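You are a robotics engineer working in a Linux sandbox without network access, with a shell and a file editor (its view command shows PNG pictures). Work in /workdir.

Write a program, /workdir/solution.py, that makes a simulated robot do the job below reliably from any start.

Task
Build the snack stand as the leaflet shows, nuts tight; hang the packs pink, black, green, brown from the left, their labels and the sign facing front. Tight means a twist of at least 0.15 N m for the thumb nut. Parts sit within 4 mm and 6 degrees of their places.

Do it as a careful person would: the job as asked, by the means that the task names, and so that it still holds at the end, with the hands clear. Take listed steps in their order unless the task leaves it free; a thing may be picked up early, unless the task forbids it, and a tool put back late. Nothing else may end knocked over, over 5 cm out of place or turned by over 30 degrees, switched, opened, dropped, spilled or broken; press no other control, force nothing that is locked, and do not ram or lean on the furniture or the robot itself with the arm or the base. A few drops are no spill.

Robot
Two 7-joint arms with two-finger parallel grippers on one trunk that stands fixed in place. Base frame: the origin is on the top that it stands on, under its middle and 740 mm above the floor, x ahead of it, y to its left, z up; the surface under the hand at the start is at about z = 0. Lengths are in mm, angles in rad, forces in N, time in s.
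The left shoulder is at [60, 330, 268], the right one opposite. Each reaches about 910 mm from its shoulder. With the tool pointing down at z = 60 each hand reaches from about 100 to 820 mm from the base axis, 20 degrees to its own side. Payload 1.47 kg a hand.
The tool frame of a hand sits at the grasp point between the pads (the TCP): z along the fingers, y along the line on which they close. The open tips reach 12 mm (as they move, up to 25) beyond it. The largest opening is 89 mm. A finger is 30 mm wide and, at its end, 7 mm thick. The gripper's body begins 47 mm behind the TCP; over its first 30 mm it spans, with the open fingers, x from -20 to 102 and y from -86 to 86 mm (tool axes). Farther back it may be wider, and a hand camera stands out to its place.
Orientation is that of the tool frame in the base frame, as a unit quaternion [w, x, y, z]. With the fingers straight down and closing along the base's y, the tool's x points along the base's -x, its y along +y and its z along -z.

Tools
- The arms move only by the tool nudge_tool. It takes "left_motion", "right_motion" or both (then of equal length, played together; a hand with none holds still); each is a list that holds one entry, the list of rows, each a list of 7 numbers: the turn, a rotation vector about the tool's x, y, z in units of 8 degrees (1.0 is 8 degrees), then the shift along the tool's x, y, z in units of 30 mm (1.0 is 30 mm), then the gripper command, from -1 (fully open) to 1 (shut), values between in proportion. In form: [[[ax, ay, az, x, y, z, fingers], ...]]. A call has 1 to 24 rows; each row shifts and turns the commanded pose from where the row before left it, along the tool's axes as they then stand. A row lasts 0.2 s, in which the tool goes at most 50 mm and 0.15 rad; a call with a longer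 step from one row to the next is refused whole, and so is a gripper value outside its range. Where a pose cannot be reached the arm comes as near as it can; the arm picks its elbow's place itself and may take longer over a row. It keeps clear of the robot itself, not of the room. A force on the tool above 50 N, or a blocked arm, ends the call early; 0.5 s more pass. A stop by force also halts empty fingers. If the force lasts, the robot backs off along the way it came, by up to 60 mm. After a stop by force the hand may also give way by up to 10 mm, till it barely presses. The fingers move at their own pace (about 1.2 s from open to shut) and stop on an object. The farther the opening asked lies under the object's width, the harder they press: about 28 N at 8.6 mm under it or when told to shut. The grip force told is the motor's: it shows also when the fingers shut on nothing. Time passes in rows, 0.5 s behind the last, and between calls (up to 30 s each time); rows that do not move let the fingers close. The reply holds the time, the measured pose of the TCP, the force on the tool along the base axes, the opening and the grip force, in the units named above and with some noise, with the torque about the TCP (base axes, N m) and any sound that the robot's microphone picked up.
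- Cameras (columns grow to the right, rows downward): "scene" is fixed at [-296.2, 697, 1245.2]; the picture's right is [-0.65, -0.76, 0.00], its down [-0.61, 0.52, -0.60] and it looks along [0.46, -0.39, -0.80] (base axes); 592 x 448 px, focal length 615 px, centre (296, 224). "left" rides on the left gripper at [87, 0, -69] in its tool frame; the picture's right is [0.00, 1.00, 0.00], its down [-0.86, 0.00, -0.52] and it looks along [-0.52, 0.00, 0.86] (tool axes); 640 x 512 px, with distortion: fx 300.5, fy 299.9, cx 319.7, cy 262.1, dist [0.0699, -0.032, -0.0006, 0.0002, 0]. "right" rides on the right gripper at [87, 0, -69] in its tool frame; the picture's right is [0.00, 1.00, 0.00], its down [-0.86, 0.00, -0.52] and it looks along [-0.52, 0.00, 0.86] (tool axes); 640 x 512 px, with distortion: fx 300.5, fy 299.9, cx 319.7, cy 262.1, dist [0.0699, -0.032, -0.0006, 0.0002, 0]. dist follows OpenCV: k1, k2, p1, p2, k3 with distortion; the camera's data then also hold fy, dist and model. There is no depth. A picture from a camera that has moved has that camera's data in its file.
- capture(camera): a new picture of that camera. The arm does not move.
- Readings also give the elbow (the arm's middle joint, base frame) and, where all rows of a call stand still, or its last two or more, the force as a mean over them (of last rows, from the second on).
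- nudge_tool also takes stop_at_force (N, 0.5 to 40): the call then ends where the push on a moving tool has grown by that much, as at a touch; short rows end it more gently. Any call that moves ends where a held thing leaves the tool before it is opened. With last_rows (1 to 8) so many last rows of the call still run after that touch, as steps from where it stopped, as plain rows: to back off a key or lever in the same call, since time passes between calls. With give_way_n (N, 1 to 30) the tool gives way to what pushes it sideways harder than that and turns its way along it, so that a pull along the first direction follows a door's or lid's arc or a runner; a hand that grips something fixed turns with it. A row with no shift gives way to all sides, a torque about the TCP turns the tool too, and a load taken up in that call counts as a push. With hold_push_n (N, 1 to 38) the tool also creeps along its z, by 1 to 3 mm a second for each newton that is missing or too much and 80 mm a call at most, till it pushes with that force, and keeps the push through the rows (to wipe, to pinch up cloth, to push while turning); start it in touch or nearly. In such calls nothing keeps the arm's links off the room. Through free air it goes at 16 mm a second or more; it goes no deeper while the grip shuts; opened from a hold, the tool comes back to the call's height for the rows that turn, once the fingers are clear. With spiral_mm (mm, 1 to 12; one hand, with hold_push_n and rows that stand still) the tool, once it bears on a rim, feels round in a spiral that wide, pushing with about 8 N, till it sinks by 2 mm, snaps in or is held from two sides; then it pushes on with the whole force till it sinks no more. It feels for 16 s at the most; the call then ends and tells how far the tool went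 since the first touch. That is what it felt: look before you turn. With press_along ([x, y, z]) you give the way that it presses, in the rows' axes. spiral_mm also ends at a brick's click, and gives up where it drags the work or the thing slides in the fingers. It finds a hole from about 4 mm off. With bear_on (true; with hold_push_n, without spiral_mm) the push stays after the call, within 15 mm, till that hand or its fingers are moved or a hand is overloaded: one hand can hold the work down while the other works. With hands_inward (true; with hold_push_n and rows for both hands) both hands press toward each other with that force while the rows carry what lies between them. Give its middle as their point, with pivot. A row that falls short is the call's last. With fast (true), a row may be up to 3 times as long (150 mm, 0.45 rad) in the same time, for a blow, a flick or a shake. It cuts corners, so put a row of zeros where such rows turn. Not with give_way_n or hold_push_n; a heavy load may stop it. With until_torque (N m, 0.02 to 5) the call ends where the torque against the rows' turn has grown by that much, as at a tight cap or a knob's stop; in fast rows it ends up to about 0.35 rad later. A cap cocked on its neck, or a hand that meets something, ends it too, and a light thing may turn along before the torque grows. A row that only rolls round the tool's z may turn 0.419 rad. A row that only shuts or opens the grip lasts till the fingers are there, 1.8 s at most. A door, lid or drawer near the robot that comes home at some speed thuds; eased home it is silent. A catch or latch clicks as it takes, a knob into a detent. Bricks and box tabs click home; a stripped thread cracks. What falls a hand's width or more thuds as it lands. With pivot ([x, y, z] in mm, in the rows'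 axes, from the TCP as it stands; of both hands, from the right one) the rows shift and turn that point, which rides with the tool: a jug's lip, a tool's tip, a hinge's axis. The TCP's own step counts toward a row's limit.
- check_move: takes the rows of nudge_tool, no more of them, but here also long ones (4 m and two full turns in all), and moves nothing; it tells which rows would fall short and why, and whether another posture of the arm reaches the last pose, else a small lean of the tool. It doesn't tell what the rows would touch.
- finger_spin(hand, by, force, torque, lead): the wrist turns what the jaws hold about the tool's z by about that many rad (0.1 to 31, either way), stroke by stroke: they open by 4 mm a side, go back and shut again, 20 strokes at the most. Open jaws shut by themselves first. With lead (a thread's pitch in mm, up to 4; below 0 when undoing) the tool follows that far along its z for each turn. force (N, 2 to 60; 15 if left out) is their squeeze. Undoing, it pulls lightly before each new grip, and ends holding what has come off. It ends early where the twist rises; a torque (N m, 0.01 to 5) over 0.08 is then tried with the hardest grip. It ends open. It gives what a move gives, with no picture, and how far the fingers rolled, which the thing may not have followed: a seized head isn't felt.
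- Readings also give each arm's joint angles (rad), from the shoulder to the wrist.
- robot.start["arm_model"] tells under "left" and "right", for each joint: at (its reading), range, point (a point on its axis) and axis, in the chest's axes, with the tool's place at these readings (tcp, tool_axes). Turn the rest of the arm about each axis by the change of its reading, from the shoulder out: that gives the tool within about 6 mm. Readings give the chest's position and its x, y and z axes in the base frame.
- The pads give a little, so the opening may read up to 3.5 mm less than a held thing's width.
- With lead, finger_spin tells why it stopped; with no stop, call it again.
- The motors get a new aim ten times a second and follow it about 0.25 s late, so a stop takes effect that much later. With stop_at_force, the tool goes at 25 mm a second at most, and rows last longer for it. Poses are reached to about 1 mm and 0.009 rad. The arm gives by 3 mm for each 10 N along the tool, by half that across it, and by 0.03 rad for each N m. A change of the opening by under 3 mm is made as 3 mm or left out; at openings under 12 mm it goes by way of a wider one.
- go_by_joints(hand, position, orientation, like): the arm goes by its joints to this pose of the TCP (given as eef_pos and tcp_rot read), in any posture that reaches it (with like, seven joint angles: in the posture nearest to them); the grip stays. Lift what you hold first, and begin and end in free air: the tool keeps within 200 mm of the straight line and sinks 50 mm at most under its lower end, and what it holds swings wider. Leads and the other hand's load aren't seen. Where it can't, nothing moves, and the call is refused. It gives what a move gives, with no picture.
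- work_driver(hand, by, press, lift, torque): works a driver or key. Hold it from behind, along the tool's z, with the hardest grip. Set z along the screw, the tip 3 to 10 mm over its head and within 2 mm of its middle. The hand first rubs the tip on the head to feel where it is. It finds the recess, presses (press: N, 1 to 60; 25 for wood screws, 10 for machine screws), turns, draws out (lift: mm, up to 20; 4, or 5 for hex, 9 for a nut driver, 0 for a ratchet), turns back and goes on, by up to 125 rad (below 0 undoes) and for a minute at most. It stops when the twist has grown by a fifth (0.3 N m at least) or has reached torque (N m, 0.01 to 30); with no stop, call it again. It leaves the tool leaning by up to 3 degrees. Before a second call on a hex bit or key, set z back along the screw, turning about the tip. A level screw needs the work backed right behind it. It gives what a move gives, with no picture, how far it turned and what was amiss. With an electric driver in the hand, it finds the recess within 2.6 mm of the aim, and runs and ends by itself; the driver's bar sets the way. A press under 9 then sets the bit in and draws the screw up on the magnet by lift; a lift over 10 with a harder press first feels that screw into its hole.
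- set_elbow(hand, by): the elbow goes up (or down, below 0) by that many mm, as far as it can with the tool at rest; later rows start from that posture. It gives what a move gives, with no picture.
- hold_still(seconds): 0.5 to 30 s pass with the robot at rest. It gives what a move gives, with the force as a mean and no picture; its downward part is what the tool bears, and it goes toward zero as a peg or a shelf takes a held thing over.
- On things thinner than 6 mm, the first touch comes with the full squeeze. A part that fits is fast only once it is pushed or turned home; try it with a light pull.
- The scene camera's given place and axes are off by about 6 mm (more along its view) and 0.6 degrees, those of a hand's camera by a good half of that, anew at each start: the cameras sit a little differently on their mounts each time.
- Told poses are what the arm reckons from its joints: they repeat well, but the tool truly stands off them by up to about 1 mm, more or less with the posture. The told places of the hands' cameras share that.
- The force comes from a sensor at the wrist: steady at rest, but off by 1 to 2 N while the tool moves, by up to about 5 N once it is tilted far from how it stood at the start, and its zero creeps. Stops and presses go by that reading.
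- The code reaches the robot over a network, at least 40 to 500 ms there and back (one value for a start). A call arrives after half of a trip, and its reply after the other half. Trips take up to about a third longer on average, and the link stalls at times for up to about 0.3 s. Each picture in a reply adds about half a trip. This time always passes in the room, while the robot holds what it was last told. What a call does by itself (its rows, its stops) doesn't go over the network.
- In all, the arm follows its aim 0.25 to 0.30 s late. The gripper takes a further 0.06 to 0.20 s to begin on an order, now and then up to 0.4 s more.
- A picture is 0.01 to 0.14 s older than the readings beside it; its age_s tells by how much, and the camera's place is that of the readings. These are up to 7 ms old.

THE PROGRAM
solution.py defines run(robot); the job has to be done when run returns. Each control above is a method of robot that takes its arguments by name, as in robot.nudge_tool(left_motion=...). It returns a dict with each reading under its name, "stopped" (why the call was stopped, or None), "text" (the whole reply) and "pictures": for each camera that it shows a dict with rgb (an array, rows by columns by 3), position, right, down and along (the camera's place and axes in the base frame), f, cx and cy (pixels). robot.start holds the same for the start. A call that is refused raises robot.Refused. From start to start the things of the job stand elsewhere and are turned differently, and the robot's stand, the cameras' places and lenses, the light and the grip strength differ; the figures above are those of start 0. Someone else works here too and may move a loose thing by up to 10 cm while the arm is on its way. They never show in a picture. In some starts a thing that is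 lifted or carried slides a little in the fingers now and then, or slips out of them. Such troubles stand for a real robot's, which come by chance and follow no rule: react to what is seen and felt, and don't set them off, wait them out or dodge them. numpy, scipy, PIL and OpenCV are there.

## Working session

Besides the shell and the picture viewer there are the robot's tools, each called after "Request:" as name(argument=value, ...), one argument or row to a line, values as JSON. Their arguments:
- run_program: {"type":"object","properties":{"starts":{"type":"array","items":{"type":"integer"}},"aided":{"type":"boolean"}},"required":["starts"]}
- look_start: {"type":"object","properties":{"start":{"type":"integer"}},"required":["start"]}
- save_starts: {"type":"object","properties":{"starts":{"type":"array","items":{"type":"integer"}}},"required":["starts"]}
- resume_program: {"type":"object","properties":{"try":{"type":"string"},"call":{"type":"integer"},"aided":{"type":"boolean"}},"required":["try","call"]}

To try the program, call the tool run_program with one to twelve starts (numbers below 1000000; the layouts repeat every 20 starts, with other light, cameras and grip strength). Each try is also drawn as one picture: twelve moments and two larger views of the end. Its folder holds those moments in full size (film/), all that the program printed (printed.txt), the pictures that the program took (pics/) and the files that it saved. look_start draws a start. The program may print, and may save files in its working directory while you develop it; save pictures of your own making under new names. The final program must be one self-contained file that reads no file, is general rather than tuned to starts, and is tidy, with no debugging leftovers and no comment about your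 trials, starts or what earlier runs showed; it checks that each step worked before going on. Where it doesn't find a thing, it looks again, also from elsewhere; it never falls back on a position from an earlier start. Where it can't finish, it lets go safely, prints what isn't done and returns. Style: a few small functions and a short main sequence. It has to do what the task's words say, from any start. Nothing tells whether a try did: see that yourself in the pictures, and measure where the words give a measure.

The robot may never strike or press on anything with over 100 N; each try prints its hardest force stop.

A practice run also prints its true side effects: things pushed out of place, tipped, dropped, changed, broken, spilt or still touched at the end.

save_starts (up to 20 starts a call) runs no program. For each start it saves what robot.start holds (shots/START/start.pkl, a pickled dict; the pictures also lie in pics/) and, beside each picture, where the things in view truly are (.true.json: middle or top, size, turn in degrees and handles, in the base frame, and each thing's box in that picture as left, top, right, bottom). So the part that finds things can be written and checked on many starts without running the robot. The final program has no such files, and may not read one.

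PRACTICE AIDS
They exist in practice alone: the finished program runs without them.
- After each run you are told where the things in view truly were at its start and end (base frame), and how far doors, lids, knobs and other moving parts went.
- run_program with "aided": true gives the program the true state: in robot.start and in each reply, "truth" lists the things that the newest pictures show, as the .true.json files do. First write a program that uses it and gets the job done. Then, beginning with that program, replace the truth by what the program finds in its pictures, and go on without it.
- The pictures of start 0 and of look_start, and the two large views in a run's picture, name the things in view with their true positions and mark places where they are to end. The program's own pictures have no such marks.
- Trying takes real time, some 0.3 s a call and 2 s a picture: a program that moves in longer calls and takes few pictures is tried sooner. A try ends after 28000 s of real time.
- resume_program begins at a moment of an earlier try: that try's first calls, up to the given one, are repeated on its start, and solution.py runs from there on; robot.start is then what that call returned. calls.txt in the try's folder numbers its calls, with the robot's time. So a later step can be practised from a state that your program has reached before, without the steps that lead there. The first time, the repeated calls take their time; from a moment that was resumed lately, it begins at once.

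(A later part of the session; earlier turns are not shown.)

```bash
cd /workdir && cat src/d_arm.py src/f_parts.py src/k_main.py
```

```text
# ---------------------------------------------------------------- moving the arms

class Failed(Exception):
    """A step did not work out."""


class Arm:
    """One arm with its gripper and its camera."""

    def __init__(self, robot, side, reading, room):
        self.robot, self.side, self.reading, self.room = robot, side, reading, room
        self.chain = Chain(reading["arm_model"][side], frame(np.array(reading["chest axes"]).T, reading["chest position"]))
        self.aim, self.asked = self.pose, self.width
        self.mount, self.other, self.narrowest = MOUNT, None, -np.inf

    @property
    def pose(self):
        w, x, y, z = self.reading[self.side + "_tcp_rot"]
        return frame(Rotation.from_quat([x, y, z, w]).as_matrix(), self.reading[self.side + "_eef_pos"])

    @property
    def here(self):
        """The pose as measured in place and as asked in turn: the wrist's small error of turn outlasts straight moves."""
        return frame(self.aim[:3, :3], self.pose[:3, 3])

    @property
    def joints(self):
        return np.array(self.reading[self.side + "_joint angles"])

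    @property
    def width(self):
        return self.reading[self.side + "_grip_width"]

    @property
    def force(self):
        return np.array(self.reading[self.side + "_ft_force"])

    @property
    def torque(self):
        return np.array(self.reading[self.side + "_wrist_torque"])

    def call(self, control, **arguments):
        """Runs a control of the robot and tells why it stopped, if it did."""
        self.reading.update(getattr(self.robot, control)(**arguments))
        return self.reading["stopped"]

    def feel(self):
        """Notices when the hand has lost what it held."""
        if self.width < self.narrowest:
            self.narrowest = -np.inf
            for thing in (thing for thing in self.room if self in thing.grips):
                thing.rest = thing.pose
                del thing.grips[self]
            raise Failed(f"it slipped from the {self.side} hand")

    def capture(self):
        screens = [(thing, thing.pose, thing.solids) for thing in self.room if thing.pose is not None and thing.shape[0][0]]
        screens.append((None, self.other.pose, finger_solids(self.other.width)))
        data = self.robot.capture(camera=self.side)["pictures"][self.side]
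        return Picture(data, self.pose[:3, 3], self.width, self.mount, screens)

    def move(self, pose, step=30.0, **options):
        return move({self: pose}, step, **options)

    def grip(self, opening):
        """Sets the opening of the empty hand."""
        before = self.asked
        play({self: [(self.aim, opening)]})
        if self.width > opening + 5:
            play({self: [(self.aim, before)]})
            raise Failed(f"something is between the {self.side} fingers")

    def balls(self):
        """The hand and what it holds, also where that may have slid far out, in the tool frame."""
        return np.vstack([placed(shift(z=out) @ part.grips[self], part.balls()) for part in self.room if self in part.grips
                          for out in range(0, part.slide, 20)] + [hand_balls(self.width)])

    def gaps(self, joints):
        """The clearance of each posture to the room, the other arm and the arm's own column and shoulder."""
        balls = self.chain.balls(joints, self.balls())
        other = self.other.chain.balls(self.other.joints[None], self.other.balls())[0]
        other = other[(other[:, 3] > 5) | (np.arange(len(other)) % 5 == 0)]
        housing = norm(balls[:, WRIST:, :3] - balls[:, :1, :3]) - balls[:, WRIST:, 3] - balls[:, :1, 3] - 16
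        return np.min([clearance(self.room, balls[:, 1:]).min(1), housing.min(1), apart(balls[:, WRIST:], self.chain.column),
                       apart(balls, np.vstack([other + (0, 0, 0, 15), self.other.chain.column]))], 0)

    def choices(self, pose, then=(), least_slack=0.04):
        """Postures for the pose, best first, from which the straight moves to the next poses work too."""
        start = joints = self.chain.postures(pose)
        if not len(start):
            return start
        good, slack = self.gaps(start) > 3, self.chain.slack(start)
        for before, after in zip((pose, *then), then):
            for point in between(before, after, stages(before, after, 30.0)):
                joints, reached = self.chain.solve(point, joints)
                slack, good = np.minimum(slack, self.chain.slack(joints)), good & reached
            good &= clearance(self.room, self.chain.balls(joints, np.zeros((0, 4)))[:, 1:]).min(1) > 3
        cost = (np.abs(start[:, 2]) + 0.3 * np.abs(start[:, 4]) + 0.25 * np.abs(start - self.joints).sum(1)
                + 8 * np.maximum(0, 0.3 - slack))
        order = np.argsort(cost)
        return start[order[(good & (slack > least_slack))[order]]]

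    def is_clear(self, start, end, margin, upright):
        """Whether the straight way in joint space is free, and keeps the tool's lean where that is asked."""
        way = np.linspace(start, end, int(np.abs(end - start).max() / 0.05) + 3)
        tools = self.chain.forward(way)[0]
        leans = np.degrees(np.arccos(np.clip(-tools[:, 2, 2], -1, 1)))
        if upright and leans.max() > leans[[0, -1]].max() + 20:
            return False
        from_ends = np.minimum(norm(tools[:, :3, 3] - tools[0, :3, 3]), norm(tools[:, :3, 3] - tools[-1, :3, 3]))
        needed = np.minimum(margin, self.gaps(way[[0, -1]]).min() - 1.5 + 0.15 * from_ends)
        return all((self.gaps(way[k::4]) >= needed[k::4]).all() for k in (2, 0, 1, 3) if k < len(way))

    def raised(self, joints):
        """Some free postures like this one with the hand higher."""
        pose, found = self.chain.forward(joints[None])[0][0], []
        for height in range(60, 301, 60):
            (joints,), (reached,) = self.chain.solve(shift(z=height) @ pose, [joints])
            if not reached or self.chain.slack(joints) < 0.02:
                break
            found += [joints] if self.gaps(joints[None])[0] > 5 else []
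        return found

    def route(self, goal, margin, upright):
        """Postures that lead to the goal through free air, or None. Ways are grown from both ends till two of them meet."""
        def clear(start, end):
            return self.is_clear(start, end, margin, upright)

        outward = [[self.joints]] + [[self.joints, up] for up in self.raised(self.joints) if clear(self.joints, up)]
        inward = [[goal]] + [[up, goal] for up in self.raised(goal) if clear(up, goal)]
        for i, j in sorted(np.ndindex(len(outward), len(inward)), key=sum):
            if clear(outward[i][-1], inward[j][0]):
                return outward[i][1:] + inward[j]
        dice = np.random.default_rng(0)
        for spread in np.linspace(0.2, 1, 200):
            first, last = (ways[dice.integers(len(ways))] for ways in (outward, inward))
            via = first[-1] + dice.uniform() * (last[0] - first[-1])
            pose = frame(at=dice.normal(0, 110 * spread, 3)) @ self.chain.forward(via[None])[0][0]
            (via,), (reached,) = self.chain.solve(pose, [via + dice.normal(0, 0.4 * spread, 7)])
            if reached and self.chain.slack(via) > 0.1 and self.gaps(via[None])[0] > margin:
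                there, onward = clear(first[-1], via), clear(via, last[0])
                if there and onward:
                    return first[1:] + [via] + last
                outward += [first + [via]] * there
                inward += [[via] + last] * onward
        return None

    def swing(self, goal, pose=None):
        """Goes to a posture by the joints, in legs short enough for the robot to accept them."""
        start = self.joints
        tools, span = self.chain.forward(np.linspace(start, goal, 9))[0], np.abs(goal - start).max()
        bulge = tools[:, :3, 3] - np.linspace(tools[0, :3, 3], tools[-1, :3, 3], 9)
        if pose is None and span < 0.03:
            return
        if norm(bulge).max() < 130 and tools[:, 2, 3].min() > tools[[0, -1], 2, 3].min() - 30:
            end = tools[-1] if pose is None else pose
            x, y, z, w = map(float, Rotation.from_matrix(end[:3, :3]).as_quat())
            try:
                stopped = self.call("go_by_joints", hand=self.side, position=end[:3, 3].tolist(),
                                    orientation=[w, x, y, z], like=goal.tolist())
            except self.robot.Refused:
                if span < 0.25:
                    raise
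            else:
                self.aim = self.pose if stopped else end
                if stopped:
                    raise Failed(stopped)
                return self.feel()
        self.swing((start + goal) / 2)
        self.swing(goal, pose)

    def travel(self, pose, then=(), upright=False):
        """Goes to the pose through free air, in a posture that suits the moves after it. Tells whether it could."""
        for goal in self.choices(pose, then)[:5]:
            legs = self.route(goal, 15.0, upright)
            if legs:
                try:
                    for leg in legs[:-1]:
                        self.swing(leg)
                    self.swing(goal, pose)
                    return True
                except self.robot.Refused:
                    continue
        return False


def nearest_on(way, pose):
    """The pose on a way of straight pieces that is nearest to this one."""
    found = []
    for start, end in zip(way, way[1:]):
        piece, got = (np.r_[other[:3, 3] - start[:3, 3], untwist(inv(start) @ other)[3:]] for other in (end, pose))
        piece *= np.clip(piece @ got / max(piece @ piece, 1e-6), 0 if found else -20, 1)
        found.append((norm(got - piece), frame(at=piece[:3]) @ start @ twist(np.r_[0, 0, 0, piece[3:]])))
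    return min(found, key=lambda entry: entry[0])[1]


def play(motions, **options):
    """Plays each arm's (pose, opening) steps as rows, together. Tells why they stopped, where the options ask for a stop."""
    leader = next(iter(motions))
    for first in range(0, len(motions[leader]), 24):
        ways, rows = {}, {}
        for arm, steps in motions.items():
            poses, openings = zip(*steps[first:first + 24])
            ways[arm], arm.asked = (arm.aim, *poses), openings[-1]
            changes = np.array([untwist(inv(before) @ after) for before, after in zip(ways[arm], poses)])
            fingers = 1 - np.array(openings) / 44.5
            rows[arm.side + "_motion"] = [np.c_[changes[:, 3:] / 8, changes[:, :3] / 30, fingers].tolist()]
        stopped = leader.call("nudge_tool", **rows, **options)
        for arm, way in ways.items():
            arm.aim = nearest_on(way, arm.pose) if stopped else way[-1]
            off = untwist(inv(arm.aim) @ arm.pose)
            if norm(off[:3]) > 2.5 + 0.5 * norm(arm.force) or norm(off[3:]) > 1.5 + 3 * norm(arm.torque):
                note("re-based", off)
                arm.aim = arm.pose
        for arm in ways:
            arm.feel()
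        if stopped and not options:
            raise Failed(stopped)
        if stopped:
            return stopped
    return None


def move(goals, step=30.0, **options):
    """Moves hands straight to their goals, together."""
    count = max(stages(arm.aim, goal, step) for arm, goal in goals.items())
    motions = {arm: [(pose, arm.asked) for pose in between(arm.aim, goal, count)] for arm, goal in goals.items()}
    return play(motions, **options)


def viewing(target, distance, yaw, lean=0.0, above=15.0):
    """The tool pose whose camera sees the target clear of the fingers, along a ray that leans so far from the plumb."""
    pose = pointing((0, 0, 0), yaw, 31.1 - above - lean)
    ray = flat((0, 0, 0), yaw)[:3, :3] @ (np.sin(np.radians(lean)), 0, -np.cos(np.radians(lean)))
    return frame(pose[:3, :3], np.asarray(target) - distance * ray - apply(pose, MOUNT[:3, 3]))


# ---------------------------------------------------------------- the parts (x to the back, y to the left, z up)

SOCKETS = [shift(22.5, y, 36) for y in (190, -190)]
HOLES = [shift(0, y, 0) for y in (190, -190)]
NOTCHES = [shift(0, y, 2.7) for y in (129, 43, -43, -129)]
SLOT = shift(20.55, 0, 8)
POST_STANDS = [shift(0, y, 4) for y in (32, -32)]

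SOCKET = [("any", [disc(0, 0, 0, 13)]), ("dark", [disc(0, 0, 0.1, 8.1)])]
BASE = [("teak", [box(-55, 55, -215, 215, 0, 22)]), ("dark", mirrored(disc(22.5, 190, 36, 8.1)))]
BOARD = [("pine", [box(-246, 21, -65, 65, 0, 4), box(-21, 21, -65, 65, 4, 30), box(-67, -61, -60, 60, 4, 30),
                   box(-142, -136, -60, 60, 4, 30)])]
STUD = joined(rod((0, 0, 172), (0, 0, 190.5), 3), disc(0, 0, 193, 2.1))
POST = [("any", [rod((0, 0, 0), (0, 0, 172), 8), STUD]), ("any", [disc(0, 0, 172.1, 8)])]
RAIL_BLOCKS = [box(-2.9, 2.9, -34, 34, 0, 28)] + mirrored(
    box(-2.9, 2.9, 52, 120, 0, 28), box(-2.9, 2.9, 138, 170, 0, 28), box(-13.8, 13.8, 170, 205.8, 0, 8),
    box(15.4, 25.7, 148, 166, 0, 30), box(2.9, 15.4, 148, 166, 0, 8))
RAIL = [("white", [box(-2.9, 2.9, -170, 170, 0, 22), *RAIL_BLOCKS]), ("light", [lid(block) for block in RAIL_BLOCKS]),
        ("dark", mirrored(disc(0, 190, 8.1, 3.4)))]
SIGN = [("orange", [box(-2, 2, -161, 161, 0, 90)])]
NUT = [("dark", [rod((0, 0, 0), (0, 0, 12), 12.8)]), ("black", [disc(0, 0, 12.1, 3), disc(0, 0, -0.1, 3)])]
OVERTURNED = shift(z=12) @ turn(X, 180)
CHEEK = joined(box(3.7, 7.3, -8.3, 8.3, 3, 19.3), box(5.6, 7.3, -8.3, 8.3, 0, 19.3))
PRONG = [rod((-7.3, 0, 7.9), (-41, 0, 7.9), 1.4, 10), rod((-41, 0, 7.9), (-50, 0, 14.2), 1.4, 10)]
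HOOK = [("red", [box(-7.3, 7.3, -8.3, 8.3, 19.3, 30.6)] + mirrored(CHEEK, flip=(-1, 1, 1))), ("any", PRONG)]
POUCH = shift(z=-95)
LEAFLET = [("white", [box(0, 3, -210, 210, 0, 297)])]
WALLS = [(None, [box(-200, 900, -900, 900, -100, 0), box(680, 900, -900, 900, 0, 1200), box(430, 900, -900, 900, 730, 1200),
                 box(-65, 60, -55, 55, 0, 130), box(-60, 40, -35, 35, 0, 800), box(-80, 160, -70, 70, 760, 1100)])]


def pack_shape(paint):
    """A pack, from the middle of the hole in its header."""
    return [(paint, [box(-1.5, 1.5, -37.7, 37.7, -21, 11.5)]), ("any", [rod((-0.1, 0, 0), (0.1, 0, 0), 6.7)]),
            (None, [joined(box(-1, 1, -37, 37, -133, -23), box(-17, 17, -30, 30, -125, -60))])]


# ---------------------------------------------------------------- the main sequence

def draw_back(arm):
    """Frees a hand that has no proper hold. What is still caught in its fingers is first lowered till it bears."""
    if arm.asked == 0:
        if arm.width > 1.5:
            arm.move(shift(z=min(0, 30 - arm.aim[2, 3])) @ arm.aim, 4, stop_at_force=3)
        arm.narrowest = -np.inf
        arm.grip(max(14, arm.width + SPARE))
    if arm.aim[2, 3] < 400:
        arm.move(shift(z=60) @ arm.aim, 5, stop_at_force=10)


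def put_back(part):
    """Takes a held part back to where it came from."""
    if len(part.grips) > 1 and part.origin[:3, 0] @ part.pose[:3, 0] < 0:
        part.origin = part.origin @ turn(Z, 180)
    above = shift(z=60) @ part.origin
    if len(part.grips) > 1:
        carry(part, shift(z=max(0, (part.pose - above)[2, 3])) @ above)
    else:
        bring(part, [above], inv(above) @ part.origin)
    for arm in part.grips:
        regard(arm, part)
    carry(part, above)
    with contextlib.suppress(Failed):
        enter(part, dither(part.origin, 1, 0, 7), 7)
    lower(part, part.origin, 3)
    let_go(part, max(14, max(arm.width for arm in part.grips) + SPARE))


def recover(job, part, keep):
    """After a mishap: backs the hands off and, unless the part stays in hand, looks where things are now."""
    for arm in job.arms:
        if arm not in part.grips:
            draw_back(arm)
    if part.grips:
        carry(part, shift(z=45) @ part.pose, 4, stop_at_force=12)
    if part.grips and not keep:
        put_back(part)
    if not part.grips:
        park(*job.arms)
        survey(job)


def persist(job, step, part, *arguments):
    """Does a step, and tries it again after a mishap."""
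    for attempt in range(6):
        try:
            if attempt:
                recover(job, part, keep=attempt % 3 > 0)
            elif not job.surveys:
                survey(job)
            return step(job, part, *arguments)
        except job.troubles as trouble:
            print(f"{part.name}: {trouble}")
    raise Failed(f"the {part.name} could not be fitted")


def steps(job):
    yield from ((set_post, post, socket) for post, socket in zip(job.posts, SOCKETS))
    yield set_rail, job.rail
    yield from ((set_nut, nut, hole) for nut, hole in zip(job.nuts, HOLES))
    yield from ((tighten, nut, hole) for nut, hole in zip(job.nuts, HOLES))
    yield from ((set_hook, hook, notch) for hook, notch in zip(job.hooks, NOTCHES))
    yield from ((set_pack, *trio) for trio in zip(job.packs, job.hooks, NOTCHES))
    yield set_sign, job.sign


def withdraw(job):
    """Sets down what a hand still holds, and takes the hands away."""
    for part in (part for part in job.parts if part.grips):
        with contextlib.suppress(*job.troubles):
            put_back(part)
    for arm in job.arms:
        with contextlib.suppress(*job.troubles):
            draw_back(arm)
            park(arm)


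def run(robot):
    job = Job(robot)
    to_do = list(steps(job))
    try:
        while to_do:
            persist(job, *to_do[0])
            del to_do[0]
    except Exception as trouble:
        print(f"Stopped: {trouble}. Not done:", ", ".join(f"{step.__name__} ({part.name})" for step, part, *_ in to_do))
    withdraw(job)
```

```bash
cd /workdir && cat src/i_job.py; cat devlib.py exp.py src/zdev.py
```

```text
# ---------------------------------------------------------------- the job

STANDING = (2.5, 1.5, 0.3, 0.05, 0.5, 0.4)
POST_GRASPS = [(abs(wrap(yaw)) / 200, 16.0, grasp_at((0, 0, 143), 16, yaw, pitch) @ shift(z=-back))
               for yaw in range(0, 360, 30) for pitch, back in ((0, 0), (-15, 0), (15, 0), (-30, 0), (-45, 0), (-45, 5))]
NUT_GRASPS = pinches(6, (3.5, 5.5), 25.6, range(0, 360, 20), range(-36, 37, 12)) + [
    (4.0, 25.6, grasp_at(6 * Z, 25.6, yaw, pitch * side) @ shift(aside * side, 0, depth))  # to its rim, and from there
    for yaw in range(0, 360, 20) for side in (1, -1) for pitch, aside, depth in ((135, -12, 1.5), (45, 0, -0.7))]
HOOK_GRASPS = (pinches(24, (7, 6.5), 16.6, (0, 180), range(-135, 136, 15))
               + pinches(23, (8, 7.5), 14.6, (90, -90), range(-135, 136, 15), [7.9]))
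HOOK_WAYS = [shift(z=2 + 3 * (lie[2, 2] > 0.5)) @ lie for lie in HOOK_LIES]
NUT_WAYS = dither(shift(z=2), 7, 7, 9) + [flat(2 * Z, yaw) @ ON_RIM for yaw in range(0, 180, 30)]
PACK_WAYS = [flat(136.5 * Z, yaw) for yaw in range(-45, 46, 15)]
PACK_GRASPS = [(0.5 + side / 2 + (7 - depth) / 2, 3.0,
                shift(0, 25 * side, -depth) @ turn(X, -lean * side) @ grasp_at((0, 0, 0), 3, yaw))
               for side in (1, -1) for lean in range(0, 41, 5) for yaw in (90, -90) for depth in (7, 3, -1)]
PACK_LIES = [[way @ shift(-90, 0, 17) @ turn(Y, tilt) @ inv(POUCH) for tilt in (94, 82)] for way in BOTH_WAYS]
POUCH_GRASPS = [(abs(up) / 20, 89 - SPARE, POUCH @ turn(Z, yaw) @ grasp_at((side * high, 0, up), 89, 0, side * pitch))
                for up in (5, -10, 25) for yaw in (0, 180) for side in (1, -1)
                for pitch, high in ((45, 3), (55, 1), (70, -2), (90, -6), (110, -2))]


class Job:
    """The two arms and all that stands around them."""

    def __init__(self, robot):
        self.base = Part("base", BASE, [20], (380, 470), BOTH_WAYS)
        self.board = Part("parts board", BOARD, [4], (240, 320), [way @ turn(Z, 90) @ shift(112) for way in BOTH_WAYS])
        self.rail = Part("rail", RAIL, [30], (360, 470), [shift(0, y, 14) @ way for y in (0, -20, 20) for way in BOTH_WAYS])
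        self.sign = Part("sign", SIGN, [85], (250, 440), dither(shift(z=5), 0, 15, 7), (15, 15, 0.1, 0.01, 3, 5))
        self.leaflet = Part("leaflet", LEAFLET, [10], (400, 650), [shift(x, y, 6) @ turn(Y, 30) for x in (-95, -70)
                                                                   for y in (-60, -40, -20, 0)], (20, 20, 1, 1, 2, 3))
        self.posts = [Part("post", POST, grasps=POST_GRASPS, slide=24) for _ in SOCKETS]
        self.nuts = [Part("thumb nut", NUT, [12], (16, 40), NUT_WAYS, (6, 6, 3, 8, 8, 1), NUT_GRASPS) for _ in HOLES]
        self.hooks = [Part("hook", HOOK, [10, 20, 30], (8, 38), HOOK_WAYS, (8, 8, 8, 15, 15, 15), HOOK_GRASPS)
                      for _ in NOTCHES]
        self.packs = [Part(paint + " pack", pack_shape(paint), [143], (55, 100), PACK_WAYS, (8, 8, 1, 1, 1, 8), PACK_GRASPS)
                      for paint in PACK_PAINTS]
        self.side_wall = Thing("side wall", [(None, [box(-500, 900, -400, 0, 0, 1200)])])
        self.clutter = Thing("clutter", [(None, [box(130, 680, -700, 700, -300, 0)])], shift(z=202))
        self.walls = Thing("walls", WALLS, np.eye(4))
        self.room = [self.walls, self.side_wall, self.clutter, self.base, self.board, self.rail, self.sign,
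                     self.leaflet, *self.posts, *self.nuts, *self.hooks, *self.packs]
        self.parts = [*self.posts, self.rail, *self.nuts, *self.hooks, *self.packs, self.sign]
        self.letdowns, self.slots, self.surveys = [], [], 0
        self.troubles, reading = (Failed, robot.Refused), dict(robot.start)
        self.left, self.right = self.arms = [Arm(robot, side, reading, self.room) for side in ("left", "right")]
        self.left.other, self.right.other = self.right, self.left
        self.side_wall.rest = shift(y=wall_foot(Picture(reading["pictures"]["right"], self.right.pose[:3, 3], 89, MOUNT)))


def lettering(sign, pictures):
    """How strongly print shows on the sign's front, in the picture that has the best view of it."""
    row, found = apply(sign.rest, [[(-2, y, z) for z in range(52, 75, 3)] for y in range(-90, 91)]), []
    for picture in pictures:
        pixels = picture.pixels(row)
        if apply(inv(sign.rest), picture.pose[:3, 3])[0] < -50 and sample(mask_of(picture, "orange"), pixels)[..., 1].all():
            bright = sample(picture.even, pixels).mean((1, 2))
            found.append(np.std(bright[5:] - bright[:-5]) / bright.mean())
    return max(found, default=np.inf)


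def search(job, parts):
    """Takes one set of pictures of the table after the other till each of the parts has a place. Gives the last set."""
    for _ in range(4):
        job.surveys += 1
        pictures = overview(job.left, 25 * job.surveys - 25) + overview(job.right, 25 * job.surveys - 25)
        parts = [part for part in parts if not part.fitted and not part.spot(pictures) and part.rest is None]
        if not parts:
            return pictures
    raise Failed(f"the {parts[0].name} is not to be seen")


def tray_views(job, pictures):
    """Close pictures of the packs, wherever the wide ones show their paints."""
    for turned in (0, 50, -30, 90):
        spots = [spot[:3, 3] for pack in job.packs if not pack.fitted for spot in pack.spots(pictures)
                 if spot[1, 3] < job.base.rest[1, 3] - 230]
        if spots:
            middle = np.mean(spots, 0) + 130 * Z
            yield look(job.right, middle, 280 + turned, 40, turned + np.array([180, 0, 150, 30, -150, -30]))
        pictures = overview(job.right, turned + 15)
        yield pictures


def spot_fallen(job, pack, pictures):
    """Takes a pack's pose from the pictures if they show it lying. Its pouch is likelier on the side of its last place."""
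    def merit(found):
        return found[1] - norm(((found[0] - pack.rest) @ POUCH)[:2, 3]) / 1000

    spots = [spot for spot in blobs(pictures, "lit " + pack.shape[0][0], [10, 28], pack.lengths)
             if norm((spot - pack.rest)[:2, 3]) < 350
             and all(part.distance(spot[:3, 3]) > 16 for part in (job.base, job.sign))]
    fits = [best_fit(pack, [spot @ lie for lie in lies], pictures, (2, 8, 8, 8, 5, 3), POUCH)
            for spot in spots for lies in PACK_LIES]
    pose, score = max(fits + [(pack.rest, 0.0)], key=merit)
    note(pack.name, "fallen", pose, score)
    if score > 0.48:
        pack.rest = pose @ turn(Z, np.degrees(np.arctan(pose[2, 1] / pose[2, 0])))
    return score > 0.48


def find_packs(job, pictures):
    """Finds the loose packs, standing or fallen. One that is not to be seen keeps its place, if it has one."""
    missing, views = [pack for pack in job.packs if not pack.fitted], tray_views(job, pictures)
    while missing and (pictures := next(views, None)) is not None:
        missing = [pack for pack in missing if not pack.spot(pictures, 0.6)
                   and (pack.rest is None or not spot_fallen(job, pack, pictures))]
    park(job.right)
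    if any(pack.rest is None for pack in missing):
        raise Failed("a pack is not to be seen")
    job.slots = job.slots or [pack.rest[:3, 3] for pack in job.packs]


def survey(job):
    """Finds the parts on the table. What is built goes with the base, and what has two like faces keeps its front."""
    before, job.clutter.rest = job.base.rest, shift(z=202)
    fronts = {part: part.rest for part in (job.sign, *job.packs) if part.rest is not None}
    pictures = search(job, (job.base, job.board, job.rail, job.sign, job.leaflet))
    if job.sign not in fronts and lettering(job.sign, pictures) < 0.06:
        job.sign.rest = job.sign.rest @ turn(Z, 180)
    if before is not None and norm((job.base.rest - before)[:3, 3]) > 5:
        for part in (part for part in job.parts if part.fitted):
            part.rest = job.base.rest @ inv(before) @ part.rest
    for post, stand in zip(job.posts, POST_STANDS):
        post.rest = post.rest if post.fitted else job.board.rest @ stand
    round_up(job, pictures)
    find_packs(job, pictures[-3:])
    for part in (part for part, pose in fronts.items() if pose[:3, 1] @ part.rest[:3, 1] < 0):
        part.rest = part.rest @ turn(Z, 180)
    job.clutter.rest = shift(z=58)


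# ---------------------------------------------------------------- posts, rail and sign

def set_post(job, post, place):
    arm, socket = job.left, Part("socket", SOCKET)
    socket.rest = job.base.rest @ place
    if not post.grips:
        post.check(look(arm, apply(post.rest, (0, 0, 170)), 200, 25, (-90, 0, 90)), (2, 2, 0.5, 1, 1, 0.1))
        goals = [flat(socket.rest[:3, 3] + 15 * Z, yaw) for yaw in sorted(range(-180, 180, 30), key=abs)]
        if not (plan := plan_grasp(arm, post, goals, rise=95)):
            raise Failed("there is no room to grasp the post")
        grasp, width, post.goal = plan
        take(post, {arm: grasp}, width, 32, (1, 1, 0.3, 0.5, 0.5, 0.1), [shift(z=95)])
        carry(post, shift(z=95) @ post.pose, 8)
    bring(post, [shift(z=45) @ post.goal @ turn(Z, yaw) for yaw in (0, -30, 30)], shift(z=-90))
    regard(arm, post)
    carry(post, flat(post.goal[:3, 3], yaw_of(post.pose)), 5, stop_at_force=5)
    socket.check(regard(arm, post), (3, 3, 0.1, 0.1, 0.1, 0.1))
    goal = enter(post, dither(flat(socket.rest[:3, 3] - 7 * Z, yaw_of(post.pose)), 0.8, 0.8), 7)
    press_home(post, shift(z=-23) @ goal, 8)
    let_go(post, 30)
    verify(post, flat(socket.rest[:3, 3] - 30 * Z), [arm], (1, 1, 1, 0.5, 0.5, 0.1), (4, 4, 3, 3, 3, 9))


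def lift_long(job, part, seat, height, width):
    """Takes the rail or the sign in both hands, the right way round, and holds it just behind and over its seat."""
    sides = np.sign(seat[1, 1]) * np.array([1, -1])
    grasps = {arm: grasp_at((0, 95 * side, height), width, -90 * side) for arm, side in zip(job.arms, sides)}
    aside, slack = seat @ shift(32, 0, 34), (3, 3, 0.3, 0.03, 2, 1)
    if not part.grips:
        raised = shift(z=215 - part.rest[2, 3]) @ part.rest
        if part.rest[1, 1] * seat[1, 1] > 0:
            take(part, grasps, width, 14, slack, [inv(part.rest) @ pose for pose in (raised, aside)])
        else:
            take(part, {job.left: grasps[job.left]}, width, 14, slack, [inv(part.rest) @ raised])
        carry(part, shift(z=32) @ part.pose, 4)
        carry(part, shift(z=215 - part.pose[2, 3]) @ part.pose)
    if len(part.grips) == 1:
        free = next(arm for arm in job.arms if arm not in part.grips)
        park(free)
        meeting = shift(30, 0, 30) @ aside
        bring(part, [meeting], inv(meeting) @ seat)
        regard(free.other, part, [free.other.capture()] + look(free, part.middle, 300, 45, (0, 180, 30, -30, 150, -150), 1))
        park(free)
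        carry(part, meeting)
        take(part, {free: grasps[free]}, width, 14, slack, [inv(meeting) @ seat])
    carry(part, shift(z=max(0, (aside - part.pose)[2, 3])) @ part.pose)
    carry(part, aside)


def bridge(job, part, seat, half, depth, marks, step):
    """Lowers a long part by that depth into a seat at each of its ends, the left one first. Gives its pose there.

    For each hand, a mark is a part that shows where the seat is, the seat's point on it and how far that part may be off."""
    def spanning(left, right, at, side):
        along = unit(left - right) * facing
        back = unit(np.cross(along, Z))
        return frame(np.c_[back, along, np.cross(back, along)], at - side * facing * half * along)

    def near(point, x, y):
        return [pose[:3, 3] for pose in dither(frame(seat[:3, :3], point), x, y, 21)]

    facing, views, rims = np.sign(seat[1, 1]), regard_together(part), []
    for arm, (mark, point, slack) in zip(job.arms, marks):
        mark.check(views[arm], slack)
        rims.append(apply(mark.rest, point))
    for k, (arm, side) in enumerate(zip(job.arms, (1, -1))):
        end = (0, side * facing * half, 0)
        rims[k] = np.r_[(rims[k] + apply(actual(part), end) - apply(actual(part, arm), end))[:2], seat[2, 3] + depth]
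    (left, right), inward = rims, 0 if step[1] else 3
    note("rims", left, right, norm(left - right))
    slanted = [spanning(left, right + 9 * Z, end - 7 * Z, 1) @ shift(y=-inward * facing) for end in near(left, *step)]
    goal = enter(part, slanted, 7)
    left = apply(goal, (0, facing * half, -9))
    goal = enter(part, [spanning(left, end - 7 * Z, end - 7 * Z, -1) for end in near(right, step[0], 1.0)], 7)
    seat = flat(np.r_[goal[:2, 3], seat[2, 3]], yaw_of(goal))
    carry(part, shift(z=depth - 16) @ seat, 2, stop_at_force=8)
    press_home(part, seat, 8)
    return seat


def set_rail(job, rail):
    seat = job.base.rest @ shift(22.5, 0, 178)
    lift_long(job, rail, seat, 16.5, 5.8)
    posts = sorted(job.posts, key=lambda post: -post.rest[1, 3])
    marks = [(post, (0, 0, 193), (1.5, 1.5, 0.2, 0.7, 0.7, 0.1)) for post in posts]
    seat = bridge(job, rail, seat, 190, 21, marks, (1.2, 1.2))
    let_go(rail, 20)
    verify(rail, seat, job.arms, (2, 2, 2, 0.5, 2, 0.5), (4, 4, 3, 1, 6, 2))


def set_sign(job, sign):
    """Sets the sign in the clips, leaning on their backs. Once there it stays: the loose stand would come up with it."""
    seat = job.rail.rest @ SLOT
    if sign.grips or norm((sign.rest - seat)[:3, 3]) > 20:
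        park(*(arm for arm in job.arms if not sign.grips))
        lift_long(job, sign, seat, 72, 4)
        ends = [apply(SLOT, (0, 161 * side * np.sign(seat[1, 1]), 22)) for side in (1, -1)]
        seat = bridge(job, sign, seat, 161, 22, [(job.rail, end, STANDING) for end in ends], (0.6, 0))
        carry(sign, sign.pose @ turn(Y, 3), 2, stop_at_force=4)
        let_go(sign, 20)
    verify(sign, seat @ turn(Y, 1.5), job.arms, (0.2, 1, 0.2, 0.03, 2, 0.05), (4, 4, 3, 1, 6, 2))
import pickle,glob,sys,json,os,time
for f in sorted(glob.glob('/workdir/src/[a-y]_*.py')): exec(compile(open(f).read(),f,'exec'))
np.set_printoptions(precision=2,suppress=True,linewidth=170)
def load(f,mount=None):
    r=pickle.load(open(f,'rb')); s=r['side']; d=r['pictures'][s]
    if d['rgb'] is None: d['rgb']=cv2.imread(f[:-4]+'.png')[...,::-1]
    p=Picture(d,r['reading'][s+'_eef_pos'],r['reading'][s+'_grip_width'],r.get('mount',MOUNT) if mount is None else mount); p.r=r; p.name=f; return p
def truth(st):
    th={}
    for c in ['scene','left','right']:
        for t in json.load(open(f'/workdir/shots/{st%20}/pics/000_{c}.true.json'))['things']: th[(t['name'],tuple(t['centre']))]=t
    return list(th.values())
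SET=sorted(glob.glob('/workdir/runs/012_start*'))
def rtruth(run,name): return sorted([t for t in json.load(open(run+'/truth.json')) if name in t['name']],key=lambda t:t['centre'][1])
def surveypics(run,s):
    m=load(run+('/posts_0.pkl' if s=='l' else '/endr_0.pkl')).r['mount']
    return [load(f'{run}/{s}{k}.pkl',m) for k in range(3)]
def crop(p,at,half,sc,dots=(),img=None):
    c=p.pixels(np.array(at,float)); h=np.broadcast_to(half,2); M=np.array([[-sc,0,sc*(c[0]+h[0])],[0,-sc,sc*(c[1]+h[1])]])
    im=cv2.warpAffine(p.rgb if img is None else img,M,(int(2*h[0]*sc),int(2*h[1]*sc)),flags=cv2.INTER_CUBIC)
    for pts,col in dots:
        if len(pts):
            for u,v in p.pixels(pts)@M[:,:2].T+M[:,2]: cv2.circle(im,(int(u*4),int(v*4)),4,col,-1,cv2.LINE_AA,2)
    return im
def sheet(ims,cols,out='/workdir/tmp/a.png'):
    h=max(i.shape[0] for i in ims); w=max(i.shape[1] for i in ims); W=np.zeros((h*((len(ims)+cols-1)//cols),w*cols,3),np.uint8)
    for k,i in enumerate(ims): W[k//cols*h:k//cols*h+i.shape[0],k%cols*w:k%cols*w+i.shape[1]]=i if i.ndim==3 else i[...,None]
    cv2.imwrite(out,W[...,::-1])
def over(p,thing,pose,at,half,sc,spacing=2.5):
    shape=thing if isinstance(thing,Thing) else Thing("x",thing)
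    return crop(p,apply(pose,at),half,sc,[(apply(pose,pts),(0,255,255) if k%2==0 else (0,255,0)) for k,(paint,pts,n) in enumerate(visible_outline(shape,pose,p,spacing))])
def tpose(t,z=0): return flat((*t['centre'][:2],z),t['yaw']+90)
def show(T): return f"{T[:3,3].round(1)} yaw {yaw_of(T):.1f} z{T[:3,2].round(3)[:2]}"
def note(*a): pass
class _R: start=pickle.load(open('/workdir/shots/0/start.pkl','rb')); Refused=KeyError
def loadj(run,n,job=None):
    """picture number n of a run with the job's state at that time"""
    f=glob.glob(f'/workdir/runs/{run}/{n:03d}?.pkl')[0]; p=load(f); r=p.r; job=job or Job(_R)
    for t,(name,pose,g) in zip(job.room,r['things']): t.rest=pose; t.grips={}; t.g=g
    p.screens+=[(t,t.rest,t.solids) for t in job.room if t.rest is not None and t.shape[0][0]]+[(None,r['other'][0],finger_solids(r['other'][1]))]
    p.here=frame(r['aim'][:3,:3],p.tool[:3,3]); p.job=job
    return p
def verbose():
    global note
    def note(*a): print('    *',*[show(x) if np.shape(x)==(4,4) else round(float(x),2) if isinstance(x,(float,np.floating)) else x for x in a])
WALL={0:-594,1:-638,2:-740,3:-633,4:-638,5:-585,6:-585,7:-586,8:-687,9:-587,10:-583,11:-635,12:-586,13:-576,14:-640,15:-584,16:-693,17:-643,18:-695,19:-542}
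def layout(st,rng=None):
    """a Job whose things stand as in the saved start, with posts and rail already built"""
    class R: start=pickle.load(open(f'/workdir/shots/{st}/start.pkl','rb')); Refused=KeyError
    job=Job(R); T=truth(st); g=lambda n:[t for t in T if n in t['name']]
    job.base.rest=tpose(g('stand base')[0]); 
    ps=g('post'); job.board.rest=flat(np.mean([p['centre'] for p in ps],0)*(1,1,0),wrap(2*(ps[0]['yaw']+90))/2)
    job.sign.rest=tpose(g('stand sign')[0],5); job.clutter.rest=shift(z=58)
    job.leaflet.rest=flat((job.board.rest[0,3]+60,job.board.rest[1,3]+20,6))@turn(Y,30)
    for p,S in zip(job.posts,SOCKETS): p.rest=job.base.rest@S@shift(z=-30)
    job.rail.rest=job.base.rest@shift(22.5,0,178)
    for p,n in zip(job.packs,('pink','spiral','green','chocolate')):
        if g(n): p.rest=tpose(g(n)[0],136.5); p.rest=flat(p.rest[:3,3],wrap(2*yaw_of(p.rest))/2)
    job.side_wall.rest=shift(y=WALL[st]+float(os.environ.get('WALL',25)))
    for p,t in zip(job.nuts,g('nut')): p.rest=flat(t['centre'])@shift(z=-6)
    for p,t in zip(job.hooks,g('hook')):
        z=t['centre'][2]; lie=np.eye(4) if t['tilt']<45 else turn(Y,90) if z>25 else turn(X,90*(1 if rng is None else rng.choice([-1,1])))
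        for _ in range(20):
            yaw=t['yaw']+90 if rng is None or z in(26,27) else rng.uniform(0,360)
            p.rest=flat(t['centre'],yaw)@lie@shift(22,0,-15.3)
            if clearance([job.board]+job.hooks,placed(p.rest,p.balls())+(0,0,3,0),[p]).min()>-1: break
    for a in (job.left,job.right):
        side=np.sign(a.chain.points[0][1]); P=pointing((160,330*side,600),-120*side); q=a.chain.postures(P); q=q[np.abs(q[:,2]).argmin()]
        a.reading[a.side+'_joint angles']=q
    return job
def state(run,name):
    """the Job as it stood at a checkpoint of a run (offline)"""
    s=pickle.load(open(glob.glob(f'/workdir/runs/{run}*')[-1]+f'/state_{name}.pkl','rb'))
    class R: start={**_R.start,**s['reading']}; Refused=KeyError
    job=Job(R)
    for a in(job.left,job.right): a.aim,a.asked,a.mount=s['arms'][a.side]
    for t,(rest,g) in zip(job.room,s['things']): t.rest=rest; t.grips={getattr(job,k):v for k,v in g.items()}
    for t,f in zip(job.room,s.get('fitted',())): t.fitted=f
    return job
_run=run
def run(robot):
    try: _run(robot)
    except Exception as e:
        log(traceback.format_exc()); builtins.print('CRASH',repr(e)[:200])
# development wrappers: logging + picture dumps + checkpoints
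import pickle,builtins,time,os,traceback
np.set_printoptions(precision=3,suppress=True,linewidth=200)
_log=open('log.txt','w')
def log(*a,**k): builtins.print(*a,**k,file=_log,flush=True)
def print(*a): log('PRINT',*a); builtins.print(*a)
def show(T): return f"{T[:3,3].round(1)} y{yaw_of(T):.1f} z{T[:3,2].round(3)[:2]}"
def note(*a): log('    *',*[show(x) if np.shape(x)==(4,4) else round(float(x),2) if isinstance(x,(float,np.floating)) else x for x in a])
_N=[0]; CAP=[2500]
_call=Arm.call
def call(self,control,**kw):
    if self.reading['t']>CAP[0]: raise RuntimeError('dev time cap')
    _N[0]+=1
    try: s=_call(self,control,**kw)
    except self.robot.Refused as e:
        _N[0]-=1; log('   REFUSED',control,np.round(kw.get('position',[]),0),np.round(kw.get('like',[]),2),str(e)[:300]); raise
    o={k:v for k,v in kw.items() if k not in('left_motion','right_motion','position','orientation','like','hand')}
    r=self.reading; _TRUTH.append((_N[0],r.get('truth')))
    extra=[l for l in r['text'].split('\n') if not l.startswith(('t:','left_','right_','chest','left joints','right joints','stopped'))]
    for a in [self]+[self.other]*(self.other.side+'_motion' in kw):
        T=a.pose; n=len(kw.get(a.side+'_motion',[[]])[0])
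        log(f"  #{_N[0]} {a.side[0]} {control[:5]}{n or ''} t{r['t']} p{T[:3,3].round(1)} y{yaw_of(T@DOWN):.1f} z{T[:3,2].round(3)[:2]} w{a.width}/{r[a.side+'_gripper_force']:.0f} F{a.force} M{a.torque}",(str(a.joints.round(1))+('' if np.abs(a.joints-kw['like']).max()<0.15 else ' UNLIKE '+str(np.round(kw['like'],1)))) if control[:2]=='go' else '',o or '',(s or '')[:170],' | '.join(extra)[:300])
    return s
Arm.call=call
_TRUTH=[]
_cap=Arm.capture
class _Spy:
    def __init__(s,robot): s.robot=robot
    def capture(s,**k): s.r=s.robot.capture(**k); return s.r
def capture(self,name=None):
    _N[0]+=1
    robot=self.robot; self.robot=spy=_Spy(robot); p=_cap(self); self.robot=robot
    r=dict(spy.r); data=dict(r['pictures'][self.side]); r['pictures']={self.side:data}; p.truth=r.get('truth')
    r['side']=self.side; r['reading']={k:v for k,v in self.reading.items() if k not in('pictures','text','truth','arm_model')}; r['mount']=self.mount; r['aim']=self.aim
    r['things']=[(t.name,t.pose,{a.side:g for a,g in t.grips.items()}) for t in self.room]; r['other']=(self.other.pose,self.other.width)
    name=name or '%03d%s'%(_N[0],self.side[0]); p.name=name
    cv2.imwrite(name+'.png',data['rgb'][...,::-1]); data['rgb']=None
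    pickle.dump(r,open(name+'.pkl','wb')); log(f'  #{_N[0]} picture',name)
    return p
Arm.capture=capture
def checkpoint(job,name):
    log(f'== {name} after call {_N[0]} t{job.left.reading["t"]} cpu{time.process_time():.0f}')
    pickle.dump(dict(n=_N[0],slots=job.slots,things=[(t.rest,{a.side:g for a,g in t.grips.items()}) for t in job.room],arms={a.side:(a.aim,a.asked,a.mount) for a in(job.left,job.right)},model=job.left.reading['arm_model'],fitted=[getattr(t,'fitted',None) for t in job.room],extra=[{k:getattr(t,k) for k in('origin','goal','misses') if hasattr(t,k)} for t in job.room],narrow=[a.narrowest for a in job.arms],reading={k:v for k,v in job.left.reading.items() if k not in('pictures','truth')},
        pictures=[getattr(p,'name',None) for p in getattr(job,'pictures',[])],dir=getattr(job,'picdir',os.getcwd())),open(f'state_{name}.pkl','wb'))
def restore(robot,run,name):
    s=pickle.load(open(f'/workdir/runs/{run}/state_{name}.pkl','rb'))
    class R: start={**s['reading'],**robot.start,'pictures':pickle.load(open('/workdir/shots/0/start.pkl','rb'))['pictures']}; Refused=robot.Refused
    job=Job(R); _N[0]=s['n']
    for a in(job.left,job.right): a.robot=robot; a.aim,a.asked,a.mount=s['arms'][a.side]
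    for t,(rest,g) in zip(job.room,s['things']): t.rest=rest; t.grips={getattr(job,k):v for k,v in g.items()}
    for t,f in zip(job.room,s.get('fitted',())): t.fitted=f
    for t,e in zip(job.room,s.get('extra',())): t.__dict__.update(e)
    for a,n in zip(job.arms,s.get('narrow',())): a.narrowest=n
    if 'extra' not in s and name not in('survey','posts'):
        for t in job.posts+[job.rail]: t.fitted=True
    job.surveys=1
    if job.packs[0].rest is not None or job.packs[0].origin is not None: job.slots=s.get('slots') or [(p.rest if p.origin is None else p.origin)[:3,3] for p in job.packs]
    return job

def drive(robot,run=None,name=None,first=0,last=99):
    """runs steps first..last, from a checkpoint if given"""
    if run: job=restore(robot,run,name)
    else: job=Job(robot)
    for k,(step,*args) in enumerate(steps(job)):
        if first<=k<=last:
            persist(job,step,*args)
    withdraw(job); checkpoint(job,'end')
    return job

_persist=persist
def persist(job,step,part,*a):
    k=next(k for k,s in enumerate(steps(job)) if s[0] is step and s[1] is part)
    log(f'-- step {k} {step.__name__}')
    try: _persist(job,step,part,*a)
    except Exception: log(traceback.format_exc()); raise
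    checkpoint(job,f's{k+1}')
_survey=survey
def survey(job):
    first=not job.surveys; _survey(job)
    if first: checkpoint(job,'s0')
```

```bash
cd /workdir && nproc && free -g | head -2 && cat src/g_find.py && grep -n "HOOK_LIES\|NUT_LIES\|ON_RIM\|AROUND" src/*.py | head; grep -l "slipped" runs/0[3-5]*/printed.txt | while read f; do echo $f $(grep slipped $f | cut -d: -f1 | tr '\n' ','); done
```

```text
2
               total        used        free      shared  buff/cache   available
Mem:               3           0           3           0           0           3


# ---------------------------------------------------------------- finding the parts

LEVEL = (15, 15, 0.03, 0.01, 0.01, 5)
AROUND = (-90, 90, 0, 180, -135, 135, -45, 45)
ANY_OPENING = np.vstack([hand_balls(opening) for opening in (0, 30, 60, 89)])
BOTH_WAYS = (np.eye(4), turn(Z, 180))
HOOK_LIES = [turn(Z, yaw) @ shift(z=height) @ lie @ shift(z=-15.3) for yaw in range(0, 360, 30) for lie, height in (
    (np.eye(4), 15.3), (turn(X, 90), 8.3), (turn(X, -90), 8.3), (turn(Y, 90), 7.3), (turn(X, 180), 15.3))]
ON_RIM = shift(z=12.8) @ turn(Y, 90) @ shift(z=-6)
AT_EDGES = [flat((x, 58 * side, 0), -90 * side) @ ON_RIM for x in (0, 10, -10) for side in (1, -1)]
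NUT_LIES = [lie @ turn(Z, spin) for lie in (np.eye(4), OVERTURNED, *AT_EDGES) for spin in range(0, 360, 20)]
OVERVIEWS = {"left": (((320, 170), 20), ((330, 280), 130), ((330, 290), -90)),
             "right": (((330, -60), 0), ((330, -280), -90), ((350, -220), 180))}


class Part(Thing):
    """A thing to look for: at which heights and how long its paint shows, and the ways in which it may lie there.

    slide tells by how many mm and degrees it may shift in the fingers and still be held."""

    def __init__(self, name, shape, heights=(), lengths=(0, 0), ways=(), slack=LEVEL, grasps=(), slide=12):
        super().__init__(name, shape)
        self.heights, self.lengths, self.ways, self.slack, self.slide = heights, lengths, ways, slack, slide
        self.grasps, self.origin, self.goal, self.misses, self.score = grasps, None, None, [], 0.0
        corners = np.vstack([solid.corners for solid in shape[0][1]])
        self.core = (corners.min(0) + corners.max(0)) / 2

    @property
    def middle(self):
        return apply(self.pose, self.core)

    def spots(self, pictures, share=0.52):
        return blobs(pictures, self.shape[0][0], self.heights, self.lengths, share)

    def spot(self, pictures, least=0.48):
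        """Takes its pose from the pictures, if they show it, and tells whether they do."""
        for share in (0.52, 0.3):
            guesses = [spot @ way for spot in self.spots(pictures, share) for way in self.ways]
            guesses += [] if self.rest is None else [self.rest]
            pose, score = best_fit(self, guesses, pictures, self.slack)
            note(self.name, "spot", len(guesses), pose, score)
            if score > least:
                rivals = [pose @ inv(self.ways[0]) @ way for way in self.ways[:2]]
                self.rest, _ = best_fit(self, rivals, pictures, self.slack)
                return True
        return False

    def check(self, pictures, slack, about=np.eye(4)):
        """Refines its pose from the pictures, which have to show it where it was."""
        pose, score = fit(self, self.rest, pictures, slack, about, (10, 6, 4, 2.5, 2))
        note(self.name, "check", pose, score, untwist(inv(self.rest) @ pose))
        if score < 0.42:
            raise Failed(f"the {self.name} is not where it was")
        self.rest = pose


def wall_foot(picture):
    """The y, on the safe side, at which the table's tint gives way to that of the wall on the right."""
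    ys = np.arange(-500.0, -800, -3)
    pixels = picture.pixels([[(x, y, 0) for y in ys] for x in range(300, 660, 5)])
    red, _, blue = sample(picture.even + 0.01, pixels).T
    warmth, free = red / blue, sample(mask_of(picture, "white"), pixels).T[1]
    votes = ((warmth[4:] - warmth[:-4] > 0.08) * free[4:] * free[:-4]).sum(1)
    return ys[2 + np.convolve(votes, np.ones(3), "same").argmax()] + 14 if votes.max() > 10 else -530.0


def look(arm, target, distance=230.0, lean=25.0, yaws=AROUND, count=2):
    """Pictures of the target from different sides; from farther off and lower down where the arm can't get so near."""
    taken = {}
    for (farther, lower_down), yaw in itertools.product(((0, 0), (60, 15)), yaws):
        pose = viewing(target, distance + farther, yaw, lean + lower_down)
        if len(taken) < count and all(abs(wrap(yaw - other)) > 80 for other in taken) \
                and clearance(arm.room, placed(pose, ANY_OPENING)).min() > 8 and arm.travel(pose):
            taken[yaw] = arm.capture()
    return list(taken.values())


def park(*arms):
    """Takes arms out of the way. One that is hemmed in waits for the other."""
    def parked(arm):
        side = np.sign(arm.chain.points[0][1])
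        pose = pointing((160, 330 * side, 600), -120 * side)
        return norm((arm.aim - pose)[:3, 3]) < 10 or arm.travel(pose)

    for arm in arms:
        if not (parked(arm) or arm.other.asked > 0 and parked(arm.other) and parked(arm)):
            raise Failed(f"the {arm.side} arm finds no free way back")


def overview(arm, turned=0.0):
    """Pictures of the arm's half of the table. The first ones also tell how the camera sits on the hand."""
    arm.grip(89)
    pictures = [picture for (x, y), yaw in OVERVIEWS[arm.side] for picture in look(
        arm, (x, y, 0), 470, 0, yaw + turned + np.array([0, 30, -30, 60, -60]), 1)]
    if arm.mount is MOUNT and len(pictures) > 1:
        arm.grip(14)
        arm.mount = calibrate([pictures[-1], arm.capture()], pictures)
        arm.grip(89)
    park(arm)
    return pictures
src/g_find.py:6:AROUND = (-90, 90, 0, 180, -135, 135, -45, 45)
src/g_find.py:9:HOOK_LIES = [turn(Z, yaw) @ shift(z=height) @ lie @ shift(z=-15.3) for yaw in range(0, 360, 30) for lie, height in (
src/g_find.py:11:ON_RIM = shift(z=12.8) @ turn(Y, 90) @ shift(z=-6)
src/g_find.py:12:AT_EDGES = [flat((x, 58 * side, 0), -90 * side) @ ON_RIM for x in (0, 10, -10) for side in (1, -1)]
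src/g_find.py:13:NUT_LIES = [lie @ turn(Z, spin) for lie in (np.eye(4), OVERTURNED, *AT_EDGES) for spin in range(0, 360, 20)]
src/g_find.py:69:def look(arm, target, distance=230.0, lean=25.0, yaws=AROUND, count=2):
src/h_hands.py:206:        part.rest, part.fitted, yaws = seat, False, np.array(AROUND) + 30 * attempt
src/i_job.py:13:HOOK_WAYS = [shift(z=2 + 3 * (lie[2, 2] > 0.5)) @ lie for lie in HOOK_LIES]
src/i_job.py:14:NUT_WAYS = dither(shift(z=2), 7, 7, 9) + [flat(2 * Z, yaw) @ ON_RIM for yaw in range(0, 180, 30)]
src/j_small.py:61:            round_up(job, look(job.left, near, yaws=np.array(AROUND) + 25 * attempt, count=3), near, 60)
runs/033_start161/printed.txt rail,
runs/033_start162/printed.txt pink pack,
runs/033_start166/printed.txt post,
runs/033_start167/printed.txt green pack,
runs/033_start169/printed.txt hook,
runs/033_start171/printed.txt hook,
runs/034_start181/printed.txt black pack,
runs/034_start184/printed.txt thumb nut,green pack,
runs/034_start185/printed.txt post,
runs/036_start209/printed.txt post,
runs/036_start214/printed.txt green pack,
runs/037_start203/printed.txt pink pack,
runs/037_start225/printed.txt black pack,
runs/037_start234/printed.txt hook,
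runs/038_start224/printed.txt green pack,
runs/038_start227/printed.txt hook,pink pack,
runs/038_start233/printed.txt thumb nut,
runs/038_start245/printed.txt thumb nut,
runs/041_start260/printed.txt brown pack,brown pack,
runs/041_start265/printed.txt brown pack,
runs/041_start278/printed.txt hook,
runs/047_start117/printed.txt black pack it slipped from the right hand,black pack it slipped from the right hand,black pack it slipped from the right hand,
runs/053_start281/printed.txt post,
runs/053_start286/printed.txt post,
runs/054_start281/printed.txt post,
runs/055_start292/printed.txt thumb nut,hook,
runs/055_start294/printed.txt pink pack,
runs/055_start299/printed.txt hook,pink pack,
runs/055_start302/printed.txt brown pack,
```

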